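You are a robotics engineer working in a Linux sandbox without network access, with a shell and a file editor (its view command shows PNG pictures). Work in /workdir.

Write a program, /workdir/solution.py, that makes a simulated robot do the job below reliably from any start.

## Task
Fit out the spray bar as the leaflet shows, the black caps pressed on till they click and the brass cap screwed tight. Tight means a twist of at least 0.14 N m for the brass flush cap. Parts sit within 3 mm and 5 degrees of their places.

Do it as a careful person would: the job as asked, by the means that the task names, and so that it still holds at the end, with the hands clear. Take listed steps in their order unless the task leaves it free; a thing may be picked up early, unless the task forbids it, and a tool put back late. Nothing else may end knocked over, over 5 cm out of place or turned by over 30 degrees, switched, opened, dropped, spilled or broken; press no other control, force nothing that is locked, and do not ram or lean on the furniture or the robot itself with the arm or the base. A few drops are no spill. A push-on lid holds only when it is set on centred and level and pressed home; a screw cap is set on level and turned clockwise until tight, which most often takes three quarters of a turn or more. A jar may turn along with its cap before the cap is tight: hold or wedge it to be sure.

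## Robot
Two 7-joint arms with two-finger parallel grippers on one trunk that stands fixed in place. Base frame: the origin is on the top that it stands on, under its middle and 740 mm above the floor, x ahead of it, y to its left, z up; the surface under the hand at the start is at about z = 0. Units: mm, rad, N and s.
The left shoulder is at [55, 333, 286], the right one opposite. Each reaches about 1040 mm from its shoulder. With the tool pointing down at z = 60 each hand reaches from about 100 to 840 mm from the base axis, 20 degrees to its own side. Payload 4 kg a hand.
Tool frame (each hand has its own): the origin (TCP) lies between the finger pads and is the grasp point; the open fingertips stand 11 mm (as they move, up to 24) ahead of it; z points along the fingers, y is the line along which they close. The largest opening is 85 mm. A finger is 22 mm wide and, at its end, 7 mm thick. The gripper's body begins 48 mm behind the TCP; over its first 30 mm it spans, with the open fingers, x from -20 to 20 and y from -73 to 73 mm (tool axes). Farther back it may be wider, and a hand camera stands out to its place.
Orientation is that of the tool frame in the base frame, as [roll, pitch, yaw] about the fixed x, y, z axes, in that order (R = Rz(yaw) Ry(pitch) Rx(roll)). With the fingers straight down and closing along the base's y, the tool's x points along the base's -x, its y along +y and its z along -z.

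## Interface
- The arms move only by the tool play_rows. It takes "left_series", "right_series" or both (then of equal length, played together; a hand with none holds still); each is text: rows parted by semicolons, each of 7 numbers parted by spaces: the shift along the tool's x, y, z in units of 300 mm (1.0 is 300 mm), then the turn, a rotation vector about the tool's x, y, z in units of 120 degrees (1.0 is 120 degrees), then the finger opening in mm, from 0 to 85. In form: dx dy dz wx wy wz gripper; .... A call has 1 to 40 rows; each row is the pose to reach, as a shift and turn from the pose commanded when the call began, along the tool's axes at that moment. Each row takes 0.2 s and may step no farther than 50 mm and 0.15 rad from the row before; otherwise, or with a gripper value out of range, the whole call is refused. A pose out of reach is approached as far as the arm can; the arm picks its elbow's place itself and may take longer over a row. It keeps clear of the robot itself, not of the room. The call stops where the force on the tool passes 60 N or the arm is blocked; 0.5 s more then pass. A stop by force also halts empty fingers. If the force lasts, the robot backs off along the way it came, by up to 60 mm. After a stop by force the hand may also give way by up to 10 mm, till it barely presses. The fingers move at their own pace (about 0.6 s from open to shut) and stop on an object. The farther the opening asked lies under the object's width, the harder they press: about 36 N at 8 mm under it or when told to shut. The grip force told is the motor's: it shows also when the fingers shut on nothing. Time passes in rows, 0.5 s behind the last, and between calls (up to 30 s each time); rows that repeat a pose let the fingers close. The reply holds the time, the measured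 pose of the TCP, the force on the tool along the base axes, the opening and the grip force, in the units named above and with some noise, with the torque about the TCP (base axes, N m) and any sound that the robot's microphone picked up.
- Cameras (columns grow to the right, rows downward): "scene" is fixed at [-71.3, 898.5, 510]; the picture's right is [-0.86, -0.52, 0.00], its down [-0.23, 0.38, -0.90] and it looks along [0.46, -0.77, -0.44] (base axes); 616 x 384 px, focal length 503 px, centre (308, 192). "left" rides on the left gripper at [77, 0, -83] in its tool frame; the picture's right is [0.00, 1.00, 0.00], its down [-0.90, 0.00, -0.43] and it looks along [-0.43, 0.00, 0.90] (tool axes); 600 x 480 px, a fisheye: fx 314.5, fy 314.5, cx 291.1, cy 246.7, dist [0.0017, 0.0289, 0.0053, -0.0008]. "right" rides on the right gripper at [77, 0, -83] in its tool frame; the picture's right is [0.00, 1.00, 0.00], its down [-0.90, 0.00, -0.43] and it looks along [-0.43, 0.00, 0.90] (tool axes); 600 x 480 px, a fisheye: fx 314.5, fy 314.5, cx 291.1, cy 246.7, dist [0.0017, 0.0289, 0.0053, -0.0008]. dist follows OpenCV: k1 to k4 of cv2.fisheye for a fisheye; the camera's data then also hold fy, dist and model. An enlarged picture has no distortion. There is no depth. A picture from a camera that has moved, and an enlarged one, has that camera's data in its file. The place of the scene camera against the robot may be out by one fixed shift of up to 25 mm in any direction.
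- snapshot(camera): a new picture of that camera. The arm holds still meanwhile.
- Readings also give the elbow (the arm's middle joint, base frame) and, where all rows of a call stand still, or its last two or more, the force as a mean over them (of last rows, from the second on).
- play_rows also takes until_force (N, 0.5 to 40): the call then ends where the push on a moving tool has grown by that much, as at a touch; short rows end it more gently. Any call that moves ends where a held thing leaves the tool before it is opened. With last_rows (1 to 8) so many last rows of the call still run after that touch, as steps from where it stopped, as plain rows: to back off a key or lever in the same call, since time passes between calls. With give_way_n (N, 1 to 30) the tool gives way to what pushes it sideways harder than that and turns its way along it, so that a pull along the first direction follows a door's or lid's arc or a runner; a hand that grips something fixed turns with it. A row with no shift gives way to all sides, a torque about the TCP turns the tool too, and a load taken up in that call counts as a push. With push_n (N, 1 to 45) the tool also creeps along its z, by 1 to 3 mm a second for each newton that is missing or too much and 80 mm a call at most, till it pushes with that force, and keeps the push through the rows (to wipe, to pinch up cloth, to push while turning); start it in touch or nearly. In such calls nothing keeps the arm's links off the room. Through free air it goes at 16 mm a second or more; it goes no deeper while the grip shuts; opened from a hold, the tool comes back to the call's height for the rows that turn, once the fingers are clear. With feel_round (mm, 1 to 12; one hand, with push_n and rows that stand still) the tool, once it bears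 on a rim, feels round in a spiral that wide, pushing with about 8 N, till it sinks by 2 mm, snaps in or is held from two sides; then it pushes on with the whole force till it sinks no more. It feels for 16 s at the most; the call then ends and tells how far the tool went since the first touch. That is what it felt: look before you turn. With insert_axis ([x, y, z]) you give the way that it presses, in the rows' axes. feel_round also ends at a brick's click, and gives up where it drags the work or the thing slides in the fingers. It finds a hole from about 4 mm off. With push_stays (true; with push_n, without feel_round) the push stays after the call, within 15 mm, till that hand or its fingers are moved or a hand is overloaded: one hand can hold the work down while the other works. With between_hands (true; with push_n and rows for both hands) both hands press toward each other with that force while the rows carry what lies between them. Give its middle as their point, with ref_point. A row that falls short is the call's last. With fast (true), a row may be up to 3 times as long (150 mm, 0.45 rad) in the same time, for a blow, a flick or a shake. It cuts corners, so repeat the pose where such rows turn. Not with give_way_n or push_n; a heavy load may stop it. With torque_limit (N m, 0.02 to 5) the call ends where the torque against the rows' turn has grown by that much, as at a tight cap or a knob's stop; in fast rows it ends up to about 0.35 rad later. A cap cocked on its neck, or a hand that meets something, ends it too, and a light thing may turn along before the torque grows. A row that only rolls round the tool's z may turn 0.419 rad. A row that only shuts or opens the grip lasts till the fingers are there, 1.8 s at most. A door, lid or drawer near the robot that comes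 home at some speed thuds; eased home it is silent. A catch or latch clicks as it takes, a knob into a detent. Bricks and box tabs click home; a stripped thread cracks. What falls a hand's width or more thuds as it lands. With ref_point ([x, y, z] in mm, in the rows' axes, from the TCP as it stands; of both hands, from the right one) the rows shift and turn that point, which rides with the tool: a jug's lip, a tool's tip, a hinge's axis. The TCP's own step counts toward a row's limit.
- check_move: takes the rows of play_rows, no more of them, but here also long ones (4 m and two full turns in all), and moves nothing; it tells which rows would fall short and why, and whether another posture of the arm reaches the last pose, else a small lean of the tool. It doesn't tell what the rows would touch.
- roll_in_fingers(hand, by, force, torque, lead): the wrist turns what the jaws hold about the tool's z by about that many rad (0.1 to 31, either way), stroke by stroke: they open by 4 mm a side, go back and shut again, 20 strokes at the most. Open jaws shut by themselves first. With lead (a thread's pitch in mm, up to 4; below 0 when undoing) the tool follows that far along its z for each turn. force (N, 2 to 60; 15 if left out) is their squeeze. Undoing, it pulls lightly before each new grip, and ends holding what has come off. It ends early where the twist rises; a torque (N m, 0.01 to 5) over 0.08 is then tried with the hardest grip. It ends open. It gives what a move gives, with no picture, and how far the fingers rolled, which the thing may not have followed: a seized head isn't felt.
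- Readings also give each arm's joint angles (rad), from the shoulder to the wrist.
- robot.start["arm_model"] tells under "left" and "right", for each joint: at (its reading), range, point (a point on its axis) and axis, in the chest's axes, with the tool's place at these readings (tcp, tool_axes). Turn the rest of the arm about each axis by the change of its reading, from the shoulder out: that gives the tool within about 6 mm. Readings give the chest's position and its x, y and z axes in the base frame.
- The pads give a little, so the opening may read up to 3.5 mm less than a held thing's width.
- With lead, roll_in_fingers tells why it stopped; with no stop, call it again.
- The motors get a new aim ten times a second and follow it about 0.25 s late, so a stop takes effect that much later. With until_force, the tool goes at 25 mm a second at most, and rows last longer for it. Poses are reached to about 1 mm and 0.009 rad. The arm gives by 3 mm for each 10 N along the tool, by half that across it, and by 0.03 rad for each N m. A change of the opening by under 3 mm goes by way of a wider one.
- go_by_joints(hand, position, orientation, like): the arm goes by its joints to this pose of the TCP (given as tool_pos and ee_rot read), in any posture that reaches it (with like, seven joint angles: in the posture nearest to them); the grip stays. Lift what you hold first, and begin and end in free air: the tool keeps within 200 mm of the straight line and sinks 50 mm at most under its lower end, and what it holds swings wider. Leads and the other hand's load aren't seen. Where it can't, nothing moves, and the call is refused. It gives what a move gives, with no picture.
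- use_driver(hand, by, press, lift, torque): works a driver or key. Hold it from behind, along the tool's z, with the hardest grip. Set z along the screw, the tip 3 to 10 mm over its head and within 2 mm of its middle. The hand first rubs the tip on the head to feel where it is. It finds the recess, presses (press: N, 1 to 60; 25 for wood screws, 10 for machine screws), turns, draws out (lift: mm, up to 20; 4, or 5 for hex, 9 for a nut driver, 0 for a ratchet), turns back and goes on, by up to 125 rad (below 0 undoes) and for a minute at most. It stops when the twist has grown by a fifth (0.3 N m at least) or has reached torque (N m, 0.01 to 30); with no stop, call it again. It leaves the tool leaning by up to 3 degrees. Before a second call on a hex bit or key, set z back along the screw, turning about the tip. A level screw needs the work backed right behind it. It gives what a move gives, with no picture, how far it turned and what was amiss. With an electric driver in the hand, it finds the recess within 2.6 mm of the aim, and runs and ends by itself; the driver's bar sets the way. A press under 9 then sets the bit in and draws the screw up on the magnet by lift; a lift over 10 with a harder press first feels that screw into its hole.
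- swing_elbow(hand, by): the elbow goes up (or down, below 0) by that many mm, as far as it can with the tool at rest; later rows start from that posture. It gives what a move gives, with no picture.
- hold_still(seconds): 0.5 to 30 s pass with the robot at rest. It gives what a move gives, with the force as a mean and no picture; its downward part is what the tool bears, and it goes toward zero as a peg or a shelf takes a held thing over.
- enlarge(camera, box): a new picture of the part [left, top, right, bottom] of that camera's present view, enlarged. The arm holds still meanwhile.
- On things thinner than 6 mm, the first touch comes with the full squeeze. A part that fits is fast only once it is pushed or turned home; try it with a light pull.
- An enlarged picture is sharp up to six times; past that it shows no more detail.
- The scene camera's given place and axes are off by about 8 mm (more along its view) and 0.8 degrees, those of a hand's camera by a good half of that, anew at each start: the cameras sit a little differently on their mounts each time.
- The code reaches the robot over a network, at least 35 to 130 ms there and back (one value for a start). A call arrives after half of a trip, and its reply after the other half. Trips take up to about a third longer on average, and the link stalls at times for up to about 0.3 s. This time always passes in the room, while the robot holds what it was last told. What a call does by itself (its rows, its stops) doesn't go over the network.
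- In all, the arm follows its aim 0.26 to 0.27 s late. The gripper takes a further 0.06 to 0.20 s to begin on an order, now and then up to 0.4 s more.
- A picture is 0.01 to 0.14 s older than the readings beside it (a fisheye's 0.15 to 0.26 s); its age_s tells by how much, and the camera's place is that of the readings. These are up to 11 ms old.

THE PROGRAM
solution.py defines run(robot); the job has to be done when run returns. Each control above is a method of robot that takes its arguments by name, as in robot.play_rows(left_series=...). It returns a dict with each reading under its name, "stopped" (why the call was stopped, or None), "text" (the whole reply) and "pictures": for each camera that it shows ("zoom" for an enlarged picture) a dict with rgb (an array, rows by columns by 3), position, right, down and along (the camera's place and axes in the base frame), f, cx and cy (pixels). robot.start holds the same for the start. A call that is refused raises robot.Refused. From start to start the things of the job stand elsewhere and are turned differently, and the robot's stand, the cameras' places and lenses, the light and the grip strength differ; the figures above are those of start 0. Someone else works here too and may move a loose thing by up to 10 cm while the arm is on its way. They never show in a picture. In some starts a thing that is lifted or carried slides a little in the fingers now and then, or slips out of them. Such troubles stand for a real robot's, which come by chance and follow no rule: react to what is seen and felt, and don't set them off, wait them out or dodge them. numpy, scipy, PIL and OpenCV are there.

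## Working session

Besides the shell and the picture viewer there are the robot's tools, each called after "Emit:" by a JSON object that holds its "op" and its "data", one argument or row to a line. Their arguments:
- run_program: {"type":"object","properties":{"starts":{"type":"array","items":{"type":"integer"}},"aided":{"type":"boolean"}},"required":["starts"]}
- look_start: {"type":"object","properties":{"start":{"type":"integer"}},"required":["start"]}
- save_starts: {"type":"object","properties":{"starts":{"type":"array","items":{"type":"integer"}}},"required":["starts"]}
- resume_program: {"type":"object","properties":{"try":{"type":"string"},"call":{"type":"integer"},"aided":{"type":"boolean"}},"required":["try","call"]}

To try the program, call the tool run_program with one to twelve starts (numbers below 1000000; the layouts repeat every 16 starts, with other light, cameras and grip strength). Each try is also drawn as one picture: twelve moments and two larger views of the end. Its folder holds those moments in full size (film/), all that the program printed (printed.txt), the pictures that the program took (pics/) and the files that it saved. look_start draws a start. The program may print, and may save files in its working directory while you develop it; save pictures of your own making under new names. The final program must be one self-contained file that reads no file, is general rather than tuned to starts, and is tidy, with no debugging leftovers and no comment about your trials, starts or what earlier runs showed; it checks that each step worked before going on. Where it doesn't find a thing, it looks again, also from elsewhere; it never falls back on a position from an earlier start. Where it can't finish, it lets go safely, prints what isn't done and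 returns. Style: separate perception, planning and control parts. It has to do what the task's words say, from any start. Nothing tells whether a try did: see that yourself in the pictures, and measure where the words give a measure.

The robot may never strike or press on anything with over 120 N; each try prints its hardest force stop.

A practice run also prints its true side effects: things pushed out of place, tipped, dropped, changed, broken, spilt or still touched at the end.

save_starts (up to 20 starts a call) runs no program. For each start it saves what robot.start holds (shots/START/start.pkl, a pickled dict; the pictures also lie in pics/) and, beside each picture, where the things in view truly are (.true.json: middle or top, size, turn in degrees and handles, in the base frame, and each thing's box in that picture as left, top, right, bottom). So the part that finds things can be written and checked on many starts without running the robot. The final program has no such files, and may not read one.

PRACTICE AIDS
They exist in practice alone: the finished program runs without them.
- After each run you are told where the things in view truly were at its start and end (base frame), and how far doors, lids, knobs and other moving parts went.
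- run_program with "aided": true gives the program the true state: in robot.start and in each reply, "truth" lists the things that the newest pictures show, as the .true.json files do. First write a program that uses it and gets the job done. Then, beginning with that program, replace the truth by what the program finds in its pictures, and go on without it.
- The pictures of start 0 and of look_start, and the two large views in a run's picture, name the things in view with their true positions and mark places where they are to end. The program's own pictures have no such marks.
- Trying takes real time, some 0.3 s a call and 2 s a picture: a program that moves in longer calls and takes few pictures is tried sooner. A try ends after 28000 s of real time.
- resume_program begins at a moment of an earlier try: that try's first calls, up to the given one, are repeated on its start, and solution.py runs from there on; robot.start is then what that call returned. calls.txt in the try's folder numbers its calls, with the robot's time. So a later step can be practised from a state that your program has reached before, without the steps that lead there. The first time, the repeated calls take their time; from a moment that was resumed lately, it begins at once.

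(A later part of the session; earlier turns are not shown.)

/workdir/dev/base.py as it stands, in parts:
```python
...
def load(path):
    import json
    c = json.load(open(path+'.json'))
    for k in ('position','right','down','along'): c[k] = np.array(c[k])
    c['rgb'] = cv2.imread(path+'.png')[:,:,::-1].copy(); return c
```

View /workdir/view/a.png

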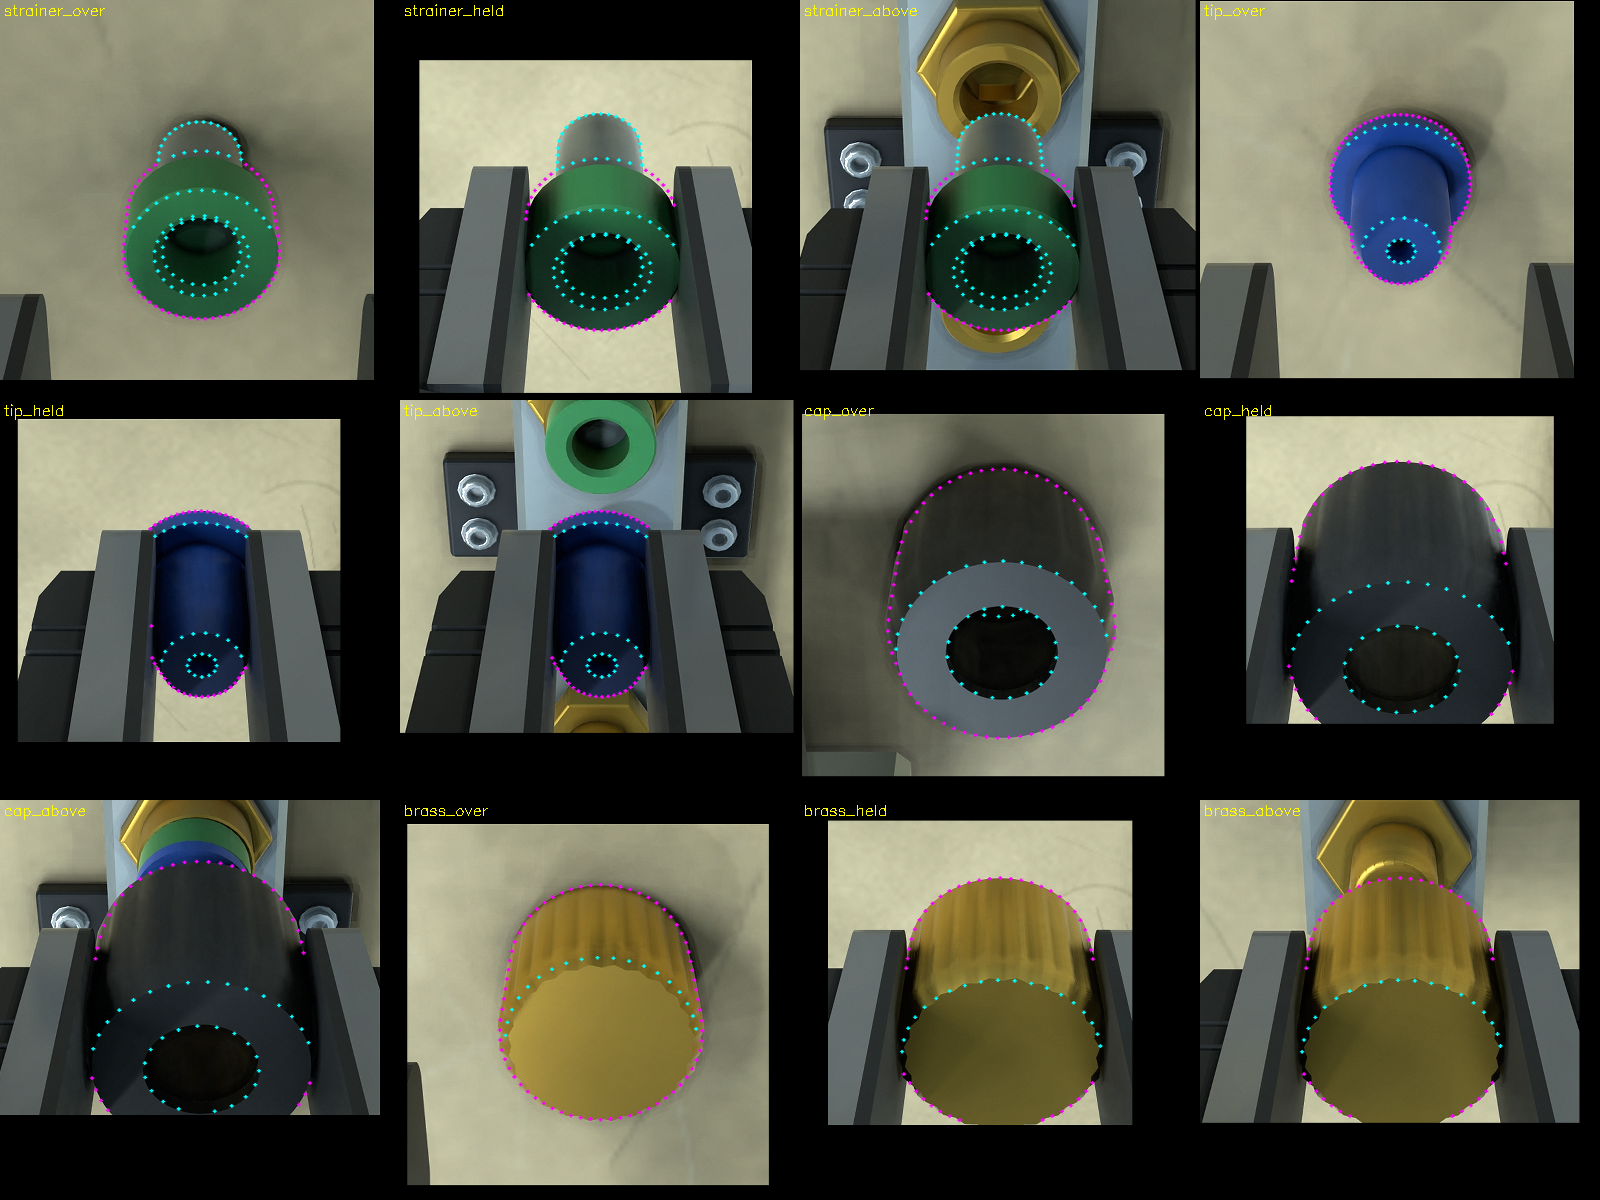

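```bash
cd /workdir && cat dev/cal3.py && cat runs/005_start8/printed.txt | cut -c1-260
```

```text
from geo import *
import sys
np.set_printoptions(precision=3,suppress=True,linewidth=150)
L=pickle.load(open('../runs/003_start8/log.pkl','rb'))
V=[(r['hand'],View(list(r['pictures'].values())[0])) for r in L if r['tag'] in sys.argv[1].split(',')]
m0={'left':np.r_[-1.4,1.36,11.4,-.002,.007,-.006],'right':np.r_[-2.1,-1.7,13.2,-.001,.002,-.003]}
RINGS=[(10.9,-.7),(10.2,0),(7.7,0),(6.7,-1)]
a=np.arange(60)*2*np.pi/60; U=np.c_[np.cos(a),np.sin(a),0*a]
def prep(v):
    g=np.log(cv2.GaussianBlur(v.rgb.astype(np.float32),(0,0),.7)[...,:2].sum(2)+20)
    v.gx=cv2.Sobel(g,-1,1,0)/8; v.gy=cv2.Sobel(g,-1,0,1)/8
def score(v,C,rings,shifts):
    s=0
    for r,z in rings:
        P=C+U*r+[0,0,z]; uv=v.project(P); t=np.roll(uv,1,0)-np.roll(uv,-1,0); n=np.c_[t[:,1],-t[:,0]]/np.linalg.norm(t,axis=1)[:,None]
        q=(uv[None]+shifts[:,None]).astype(np.float32)
        g=cv2.remap(v.gx,q[...,0],q[...,1],1)*n[:,0]+cv2.remap(v.gy,q[...,0],q[...,1],1)*n[:,1]
        s=s+np.sqrt(abs(g)).mean(1)
    return s
def ring(v,C):
    sc=v.f[0]/np.linalg.norm(C-v.p); best=np.zeros(2)
    for span,st in ((2.5*sc,.7),(1,.1)):
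        k=np.arange(-span,span+1e-6,st); S=best+np.stack(np.meshgrid(k,k),-1).reshape(-1,2)
        s=score(v,C,RINGS,S); best=S[s.argmax()]
    return v.project(C)[0]+best,s.max()
x=np.r_[314.55,103.64,.006,46.1,63.4,m0['left'],m0['right'],0,0,0,0]
def ports(x): return np.array([[x[0]-np.sin(x[2])*x[3]*k,x[1]+np.cos(x[2])*x[3]*k,x[4]] for k in range(-2,3)])
def setv(x,h,v):
    v.remount(x[5:11] if h=='left' else x[11:17]); v.p=v.p+x[17:20]*(.5 if h=='left' else -.5); v.f=v.f0*(1+x[20])
for h,v in V: prep(v); v.f0=v.f.copy()
for it in range(2):
    obs=[]
    for h,v in V:
        setv(x,h,v)
        for k,C in enumerate(ports(x)):
            uv=v.project(C+U*11)
            if uv.min()>0 and uv[:,0].max()<600 and uv[:,1].max()<v.rgb.shape[0]: obs.append((h,v,k,*ring(v,C)))
    def res(x):
        P=ports(x); out=[]
        for h,v,k,uv,s in obs:
            setv(x,h,v); out.append((v.project(P[k])[0]-uv)*np.linalg.norm(P[k]-v.p)/v.f[0])
        return np.r_[np.concatenate(out),x[20]*float(sys.argv[2])]
    s=least_squares(res,x,loss='soft_l1',f_scale=.2,x_scale='jac'); x=s.x
print(x[:5],x[5:11],x[11:17],x[17:],sep='\n'); print(np.median(abs(s.fun)),len(obs))
R=s.fun[:-1].reshape(-1,2)
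for h,v in V: print(h,' '.join('%d:%5.2f %5.2f'%(o[2],*r) for o,r in zip(obs,R) if o[1] is v))
if 'z' in sys.argv[1]:
  for z in (0,-1):
    rr=np.arange(5,13,.1); p=0
    for h,v,k,uv,s in obs:
        setv(x,h,v); C=ports(x)[k]; p=p+np.array([score(v,C,[(r,z)],(uv-v.project(C)))[0] for r in rr])
    p/=len(obs); print(z,[(round(rr[i],1),round(p[i],3)) for i in range(1,len(rr)-1) if p[i]>max(p[i-1],p[i+1])])
t: 3.9
left_tool_pos: [380.4, 330.7, 319.6]
left_ee_rot: [-3.138, -0.003, -1.569]
left_force: [-0.3, 0.1, -0.1]
left_wrist_torque: [-0.01, -0.03, 0.0]
left_grip_width: 85.2
left_grip_force: 0.0
left_joint angles: [-0.082, 0.037, -0.075, 1.782, 0.0, 1.319, 1.576]
left_elbow: [74.1, 336.8, 708.4]
right_tool_pos: [423.5, -179.6, 309.0]
right_ee_rot: [3.14, 0.002, -3.141]
right_force: [0.9, 0.0, 0.0]
right_wrist_torque: [0.01, -0.01, -0.01]
right_grip_width: 85.4
right_grip_force: 0.1
right_joint angles: [-0.215, 0.304, -0.806, 1.592, 0.223, 1.339, 2.522]
right_elbow: [172.6, -363.5, 688.6]
chest position: [-0.0, 0.0, 285.7]
chest axes: [[1.0, 0.0, 0.0], [0.0, 1.0, 0.0], [0.0, 0.0, 1.0]]

[-0.942, 0.89, -0.124, 1.977, -0.709, 1.719, 2.889]
   exact [ 0.6 -0.4 -0.1] [-0.003 -0.    -0.002]
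   exact [-0.5  1.9 -0.5] [ 0.005 -0.001  0.007]
   exact [-0.9 -0.5  0.7] [-0.004 -0.003 -0.004]
shut [425.4 -21.6  43.4] [-0.003 -0.002 -0.002] [-0.4  0.7  0.6] [0.02, 0.01, 0.04] 19.8 25.6 {'t': 17.9}
   exact [1.  0.  0.8] [ 0.     0.002 -0.004]
   exact [-0.1  0.1  0.1] [ 0.    -0.007  0.007]
   exact [-0.7  0.1 -1.1] [ 0.     0.002 -0.004]
   exact [0.4 0.4 0.5] [ 0.002  0.002 -0.002]
strainer 10 [315.4  57.3  97.3] [-0.005  0.005 -0.004] [-0.9 -4.   1.7] [-0.13, 0.06, -0.01] 19.8 25.8 {'t': 27.3}
strainer 5 [315.3  57.3  91.9] [-0.002  0.004 -0.003] [ 0.  -1.9  0.1] [-0.08, 0.02, -0.02] 19.8 25.9 {'t': 28.6}
strainer 2 [315.2  57.2  89.9] [-0.003  0.004 -0.002] [-1.9 -3.6  1.6] [-0.07, -0.01, -0.04] 19.8 25.5 {'t': 29.5}
strainer 0 [315.2  57.3  88. ] [-0.002  0.002 -0.004] [-1.8 -2.4  1.1] [-0.07, -0.01, 0.0] 19.8 25.7 {'t': 30.4}
strainer -2 [315.3  57.3  87.9] [-0.002  0.006 -0.003] [-1.2 -3.7  7.5] [-0.13, 0.14, -0.03] 19.8 26.2 {'t': 31.2}
strainer -4 [315.3  57.3  87.9] [-0.004  0.006 -0.002] [-3.  -5.2  9.4] [-0.12, 0.17, 0.02] 19.8 26.2 {'t': 32.2}
   truth nozzle strainer [315.0, 58.0, 59.0] 1 -153.0 [44.0, 74.0]
open [315.2  57.3  87.8] [0. 0. 0.] [-0.4  0.  -0.6] [-0.02, 0.0, 0.0] 31.7 0.0 {'t': 33.8}
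   truth nozzle strainer [315.0, 58.0, 59.0] 0 -153.0 [44.0, 73.0]
   exact [0.1 0.1 0.3] [-0.004  0.004  0.   ]
   exact [ 0.  -0.9  0.1] [ 0.003 -0.002  0.002]
   exact [0.  0.2 0.3] [ 0.003 -0.004  0.002]
shut [ 273.  -229.9   35.2] [ 0.003 -0.004  0.002] [-1.   0.   0.7] [0.0, -0.02, -0.01] 13.2 25.9 {'t': 43.0}
   exact [-0.3  0.1  1.1] [ 0.002 -0.002  0.   ]
   exact [ 0.   0.  -1.4] [-0.008  0.009  0.   ]
   exact [-0.5 -1.3 -0.3] [ 0.    -0.002  0.002]
   exact [-0.2  0.1 -0.4] [ 0.002 -0.001 -0.009]
tip 10 [314.1  58.4 111.7] [-0.    -0.001 -0.009] [ 0.9  0.  -0.3] [0.0, -0.01, -0.02] 13.2 25.8 {'t': 52.7}
tip 5 [315.3  58.2 107. ] [-0.    -0.001 -0.009] [-0.6 -0.2  0.9] [0.01, 0.03, -0.01] 13.2 25.2 {'t': 53.8}
tip 2 [315.1  58.3 105. ] [ 0.002 -0.002 -0.009] [-0.2  0.1 -1.3] [0.01, -0.01, -0.02] 13.2 25.9 {'t': 54.6}
tip 0 [315.3  58.5 103. ] [ 0.002 -0.002 -0.009] [-0.2 -0.9  0.1] [0.0, -0.02, -0.02] 13.2 25.7 {'t': 55.5}
tip -2 [314.7  58.7 101.8] [ 0.002 -0.004 -0.009] [ 0.6 -0.7  1. ] [0.01, -0.05, 0.01] 13.2 26.3 {'t': 56.4}
tip -4 [314.6  58.7 101.7] [ 0.002 -0.002 -0.009] [ 0.4 -1.5  5.9] [-0.03, 0.0, 0.0] 13.2 25.7 {'t': 57.3}
   truth nozzle strainer [315.0, 58.0, 59.0] 0 -153.0 [44.0, 73.0]
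   truth blue nozzle tip [315.0, 58.0, 79.0] 0 129.0 [66.0, 92.0]
open [314.3  58.5 101.7] [-0.002  0.002  0.   ] [-0.3 -0.3 -0.6] [0.02, 0.0, -0.01] 24.5 0.0 {'t': 59.1}
   truth nozzle strainer [315.0, 57.0, 59.0] 0 -153.0 [44.0, 73.0]
   truth blue nozzle tip [314.0, 58.0, 79.0] 0 129.0 [67.0, 92.0]
   exact [-0.5  0.4  0.4] [ 0.002  0.003 -0.002]
   exact [ 0.7  0.6 -1.3] [-0.002  0.002 -0.002]
   exact [ 0.3 -0.6  0.4] [-0.002 -0.002 -0.002]
shut [357.3 -72.6  32.3] [-0.002 -0.002 -0.002] [-0.2 -0.1  0.1] [0.03, 0.02, 0.0] 30.6 26.2 {'t': 68.8}
   exact [ 0.2 -0.3 -0.8] [ 0. -0.  0.]
   exact [ 0.2 -0.2  0.3] [ 0. -0.  0.]
   exact [0.1 0.1 0.2] [ 0. -0.  0.]
   exact [-0.5  1.   0.6] [ 0. -0.  0.]
cap 10 [315.1  58.5  95.2] [ 0. -0.  0.] [ 0.1 -0.1  1.4] [-0.02, 0.02, 0.02] 29.3 25.6 {'t': 87.6}
cap 5 [315.1  58.3  89.1] [ 0. -0.  0.] [ 0.9 -0.2 -0.2] [0.02, -0.02, -0.02] 29.3 26.2 {'t': 88.7}
cap 2 [315.3  58.1  87.6] [ 0. -0.  0.] [-0.2 -1.2  4. ] [-0.04, 0.01, 0.0] 29.3 26.0 {'t': 89.7}
cap 0 [315.3  58.3  87.5] [-0.002 -0.     0.   ] [-1.  -2.9  6.9] [-0.09, 0.01, 0.0] 29.3 26.1 {'t': 90.6}
cap -2 [315.3  58.3  87.4] [-0.004  0.001  0.   ] [-1.8 -3.5  9.3] [-0.12, 0.03, 0.0] 29.3 25.6 {'t': 91.5}
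cap -4 [315.   57.9  86.4] [ 0.     0.    -0.002] [-1.6 -3.3 11.3] [-0.05, 0.02, -0.03] 29.3 26.1 {'t': 92.4, 'heard': 'snap'}
   truth nozzle strainer [315.0, 57.0, 59.0] 0 -153.0 [44.0, 73.0]
   truth blue nozzle tip [315.0, 58.0, 79.0] 0 129.0 [67.0, 92.0]
   truth quick cap [315.0, 57.0, 67.0] 0 -109.0 [54.0, 80.0]
open [314.9  57.9  86.3] [0. 0. 0.] [-0.4 -1.2  0.2] [-0.01, 0.0, -0.02] 41.3 0.1 {'t': 94.2}
   truth nozzle strainer [315.0, 57.0, 59.0] 0 -153.0 [44.0, 73.0]
   truth blue nozzle tip [315.0, 58.0, 79.0] 0 129.0 [67.0, 92.0]
   truth quick cap [315.0, 57.0, 67.0] 0 -109.0 [54.0, 80.0]
   exact [0.2 0.5 1. ] [-0.002 -0.004 -0.003]
   exact [-0.5  1.1 -0.2] [ 0.004 -0.     0.003]
   exact [-0.3 -0.7  0. ] [ 0.004 -0.002  0.001]
shut [183.7  26.4  29.1] [ 0.004 -0.002  0.001] [0.4 0.2 0.6] [0.01, 0.01, -0.03] 26.9 25.3 {'t': 102.2}
   exact [ 0.4  0.2 -0.5] [ 0.002 -0.006  0.005]
   exact [ 0.4  0.5 -0.6] [ 0.002  0.005 -0.004]
   exact [-0.4 -0.2 -0.3] [-0.007  0.004  0.005]
   exact [ 0.3 -0.3  0.4] [ 0.004 -0.006 -0.004]
brass 10 [315.3 -35.4  91.2] [-0.    -0.001 -0.002] [-3.3 -0.9  0.1] [-0.01, 0.08, -0.01] 26.9 25.6 {'t': 119.5}
brass 5 [315.1 -35.7  87.8] [-0.    -0.002 -0.004] [-4.2 -2.1  4.1] [-0.04, 0.04, 0.0] 26.9 26.1 {'t': 120.5}
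brass 2 [315.1 -35.7  87.8] [-0.    -0.002 -0.004] [-3.4 -4.2 11. ] [-0.1, 0.07, -0.03] 26.9 26.4 {'t': 121.4}
brass 0 [315.1 -35.7  87.7] [-0.    -0.004 -0.004] [-3.9 -4.7 12.8] [-0.05, 0.1, -0.02] 26.9 26.0 {'t': 122.3}
   truth brass flush cap [315.0, -35.0, 69.0] 0 157.0 [59.0, 80.0]
roll [314.8 -34.7  83.1] [ 0.012 -0.01  -2.575] [ 0.2  0.1 -0.7] [-0.02, 0.04, -0.05] 40.8 0.0 {'t': 170.9, 'fingers rolled': 12.008, 'strokes': 5}
t: 170.9
left_tool_pos: [331.8, 328.8, 250.6]
left_ee_rot: [-3.073, -1.564, -1.634]
left_force: [0.4, -0.6, -0.1]
left_mean force: [-0.03, 0.02, -0.01]
left_wrist_torque: [0.05, 0.02, -0.02]
left_grip_width: 85.2
left_grip_force: 0.0
left_joint angles: [-1.326, 1.047, -0.714, 1.969, -0.529, 1.428, 2 ... .004]
right_force: [0.2, 0.1, -0.7]
right_mean force: [-0.08, 0.09, 0.19]
right_wrist_torque: [-0.02, 0.04, -0.05]
right_grip_width: 40.8
right_grip_force: 0.0
right_joint angles: [1.147, 0.538, 0.387, 2.025, -0.314, 0.632, -1.557]
right_elbow: [154.3, -135.6, 645.1]
chest position: [-0.0, 0.0, 285.7]
chest axes: [[1.0, 0.0, 0.0], [0.0, 1.0, 0.0], [0.0, 0.0, 1.0]]
fingers rolled: 12.008
strokes: 5
   truth brass flush cap [315.0, -35.0, 66.0] 0 -162.0 [56.0, 77.0]
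roll [314.9 -34.7  81.8] [ 0.01  -0.017 -2.154] [ 0.6  0.6 -0.7] [0.02, -0.04, -0.03] 40.8 0.1 {'stopped': 'the twist at the wrist rose to the torque asked for', 't': 212.3, 'fingers rolled': 6.632, 'strokes': 5}
t: 212.3
left_tool_pos: [331.8, 328.8, 250.6]
left_ee_rot: [-3.073, -1.564, -1.634]
left_force: [-0.1, 0.2, 0.5]
left_mean force: [-0.02, -0.18, 0.04]
left_wrist_torque: [0.01, 0.01, -0.03]
left_grip_width: 85.2
left_grip_force: 0.0
left_joint angles: [-1.326, 1.049, -0.714, 1.969, -0.529, 1.428, 2. ...  0.01, -0.09]
right_wrist_torque: [0.02, -0.04, -0.03]
right_grip_width: 40.8
right_grip_force: 0.1
right_joint angles: [1.058, 0.529, 0.262, 2.019, -0.199, 0.614, -1.251]
right_elbow: [169.8, -146.4, 649.2]
chest position: [-0.0, 0.0, 285.7]
chest axes: [[1.0, 0.0, 0.0], [0.0, 1.0, 0.0], [0.0, 0.0, 1.0]]
fingers rolled: 6.632
strokes: 5
stopped: the twist at the wrist rose to the torque asked for
   truth brass flush cap [315.0, -35.0, 65.0] 0 161.0 [54.0, 75.0]
open [314.9 -34.7  81.7] [0. 0. 0.] [ 0.8 -0.3 -0.3] [-0.01, 0.02, 0.03] 38.7 0.1 {'t': 213.9}
   truth brass flush cap [315.0, -35.0, 65.0] 0 161.0 [54.0, 75.0]
```

```bash
cd /workdir
python3 - <<'E'
import pickle,numpy as np
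np.set_printoptions(precision=3,suppress=True,linewidth=170)
s=pickle.load(open('shots/8/start.pkl','rb'))
m=s['arm_model']
for h in m:
    print(h)
    if isinstance(m[h],dict):
        for k,v in m[h].items():
            if isinstance(v,list) and isinstance(v[0],dict):
                for j in v: print('  ',j)
            else: print('  ',k,v)
    else: print(m[h])
print([k for k in s])
E
grep -n "text" -A0 runs/004_start7/calls.txt | head -3; head -c 1500 runs/004_start7/calls.txt; cut -c1-250 runs/004_start7/printed.txt | head -50
```

```text
left
   at [-0.62657, 0.4283, -1.1692, 1.36956, 0.39252, 1.59191, 2.6426]
   range [[-3.05433, 3.05433], [-2.19911, 2.19911], [-3.05433, 3.05433], [0.03491, 2.53073], [-3.05433, 3.05433], [-2.04204, 2.04204], [-3.05433, 3.05433]]
   point [[60.0, 330.0, -128.3], [56.8, 334.4, 0.0], [123.9, 390.7, 191.4], [191.8, 436.8, 385.2], [372.0, 332.1, 392.4], [464.9, 281.4, 394.8], [465.1, 281.1, 227.4]]
   axis [[0.0, 0.0, -1.0], [-0.5863, 0.8101, 0.0], [0.3364, 0.2435, 0.9097], [0.449, 0.8076, -0.3822], [0.8783, -0.4776, 0.0228], [0.4777, 0.8785, 0.0001], [0.0016, -0.0007, -1.0]]
   slides [False, False, False, False, False, False, False]
   tcp [465.4, 281.0, 85.3]
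   tool_axes [[-1.0, -0.001, -0.0016], [-0.001, 1.0, -0.0007], [0.0016, -0.0007, -1.0]]
right
   at [-0.21555, 0.30421, -0.80634, 1.59226, 0.22375, 1.33954, 2.5227]
   range [[-3.05433, 3.05433], [-2.19911, 2.19911], [-3.05433, 3.05433], [0.03491, 2.53073], [-3.05433, 3.05433], [-2.04204, 2.04204], [-3.05433, 3.05433]]
   point [[60.0, -330.0, -128.3], [58.9, -335.3, 0.0], [119.0, -355.0, 200.8], [177.3, -363.2, 402.9], [339.2, -240.2, 356.7], [423.1, -180.2, 332.6], [423.2, -179.9, 165.2]]
   axis [[0.0, 0.0, 1.0], [0.2139, 0.9769, 0.0], [-0.2926, 0.0641, -0.9541], [-0.5246, 0.8234, 0.2162], [-0.793, -0.565, 0.2278], [-0.5803, 0.8144, 0.0002], [-0.001, -0.001, 1.0]]
   slides [False, False, False, False, False, False, False]
   tcp [423.3, -179.7, 23.1]
   tool_axes [[-1.0, -0.0002, -0.001], [-0.0002, 1.0, 0.001], [0.001, 0.001, -1.0]]
['stopped', 'text', 't', 'left_tool_pos', 'left_ee_rot', 'left_force', 'left_wrist_torque', 'left_grip_width', 'left_grip_force', 'left_joint angles', 'left_elbow', 'right_tool_pos', 'right_ee_rot', 'right_force', 'right_wrist_torque', 'right_grip_width', 'right_grip_force', 'right_joint angles', 'right_elbow', 'chest position', 'chest axes', 'pictures', 'arm_model']
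1 1.8 s play_rows
2 4.8 s play_rows
3 4.8 s check_move
4 4.9 s check_move
5 4.9 s check_move
6 5.0 s check_move
7 5.0 s check_move
8 5.0 s check_move
9 5.1 s check_move
10 5.1 s check_move
11 5.2 s check_move
12 5.2 s check_move
13 5.3 s check_move
14 5.3 s check_move
15 5.4 s check_move
16 5.4 s check_move
17 5.5 s check_move
18 8.6 s play_rows
19 10.7 s play_rows
20 10.7 s check_move
21 10.8 s check_move
22 10.8 s check_move
23 10.9 s check_move
24 10.9 s check_move
25 11.0 s check_move
26 11.0 s check_move
27 11.1 s check_move
28 11.1 s check_move
29 11.2 s snapshot
30 11.9 s play_rows
31 12.0 s snapshot
32 12.8 s play_rows
33 12.8 s snapshot
34 12.9 s snapshot
{'stopped': None, 'text': 'every row is in reach', 'every row is in reach': '', 'truth': [{'name': 'nozzle strainer', 'centre': [451.0, 618.0, 15.0], 'size': [20.0, 20.0, 29.0], 'yaw': 18.0, 'tilt': 0, 'foot_top_z': [0.0, 29.0]}, {'name': 'red nozzle
right [300, -150, 20] -90 0 every row is in reach
{'stopped': None, 'text': 'right hand would fall short: row 1, 2, 3 (row 1: joint 4 at its end (1 is at the shoulder); short by 9.0 mm and 0.0 rad; no clear posture reaches the last pose from here; it does with the tool turned by [-0.192, 0.192, 0.0]
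right [169, -228, 20] -90 0 right hand would fall short: row 1, 2, 3 (row 1: joint 4 at its end (1 is at the shoulder); short by 9.0 mm and 0.0 rad; no clear posture reaches the last pose from here; it does with the tool turned by [-0.192, 0.192, 0.0
right [169, -228, 20] 0 0 right hand would fall short: row 2, 3 (row 2: joint 4 at its end (1 is at the shoulder); short by 71.0 mm and 0.0 rad; no clear posture reaches the last pose from here; it does with the tool turned by [-0.192, 0.192, 0.0] ra
right [169, -228, 20] -180 0 right hand would fall short: row 2, 3 (row 2: joint 4 at its end (1 is at the shoulder); short by 71.0 mm and 0.0 rad; no clear posture reaches the last pose from here; it does with the tool turned by [-0.192, 0.192, 0.0]
right [184, 27, 20] 0 0 every row is in reach
right [184, 27, 20] -180 0 every row is in reach
right [184, 27, 20] -90 0 every row is in reach
right [184, 27, 20] 0 20 every row is in reach
right [53, -79, 20] -180 0 right hand would fall short: row 3 (row 3: the arm would meet the robot's body; short by 23.0 mm and 0.0 rad; no clear posture reaches the last pose from here)
right [53, -79, 20] -180 -20 every row is in reach
right [53, -79, 20] -180 -40 every row is in reach
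right [53, -79, 20] -210 -20 right hand would fall short: row 2, 3 (row 2: joint 4 at its end (1 is at the shoulder); short by 19.0 mm and 0.0 rad; no clear posture reaches the last pose from here; it does with the tool turned by [-0.122, -0.227, 0.0
right [53, -79, 20] -210 -40 right hand would fall short: row 3 (row 3: joint 4 at its end (1 is at the shoulder); short by 43.0 mm and 0.0 rad; no clear posture reaches the last pose from here; it does with the tool turned by [-0.209, -0.087, 0.122]
right [53, -79, 20] -90 0 every row is in reach
right [53, -79, 20] -90 30 right hand would fall short: row 1, 2, 3 (row 1: joint 4 at its end (1 is at the shoulder); short by 122.0 mm and 0.244 rad; no clear posture reaches the last pose from here; it does with the tool turned by [-0.367, -0.314,
left [53, -79, 20] 180 0 left hand would fall short: row 1, 2, 3 (row 1: joint 6, 7 at its end (1 is at the shoulder); short by 337.0 mm and 1.571 rad; another posture of the arm reaches the last pose)
left [53, -79, 20] 180 -20 left hand would fall short: row 1, 2, 3 (row 1: joint 6, 7 at its end (1 is at the shoulder); short by 321.0 mm and 1.588 rad; another posture of the arm reaches the last pose)
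left [53, -79, 20] 180 -40 left hand would fall short: row 1, 2, 3 (row 1: joint 6, 7 at its end (1 is at the shoulder); short by 308.0 mm and 1.693 rad; another posture of the arm reaches the last pose)
left [53, -79, 20] 150 -20 left hand would fall short: row 1, 2, 3 (row 1: joint 6, 7 at its end (1 is at the shoulder); short by 331.0 mm and 1.1 rad; no clear posture reaches the last pose from here; it does with the tool turned by [-0.175, -0.192,
left [53, -79, 20] 150 -40 left hand would fall short: row 1, 2, 3 (row 1: joint 6, 7 at its end (1 is at the shoulder); short by 330.0 mm and 1.239 rad; no clear posture reaches the last pose from here; it does with the tool turned by [-0.227, -0.03
left [53, -79, 20] 120 -40 left hand would fall short: row 1, 2, 3 (row 1: joint 6, 7 at its end (1 is at the shoulder); short by 352.0 mm and 0.855 rad; no clear posture reaches the last pose from here; it does with the tool turned by [-0.244, -0.07
left [169, -228, 20] 180 0 left hand would fall short: row 1, 2, 3 (row 1: joint 6, 7 at its end (1 is at the shoulder); short by 401.0 mm and 1.571 rad; another posture of the arm reaches the last pose)
left [169, -228, 20] 90 0 left hand would fall short: row 1, 2, 3 (row 1: joint 6, 7 at its end (1 is at the shoulder); short by 397.0 mm and 0.0 rad; another posture of the arm reaches the last pose)
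left [169, -228, 20] 0 0 left hand would fall short: row 1, 2, 3 (row 1: the arm would meet the robot's body; short by 219.0 mm and 0.855 rad; another posture of the arm reaches the last pose)
```

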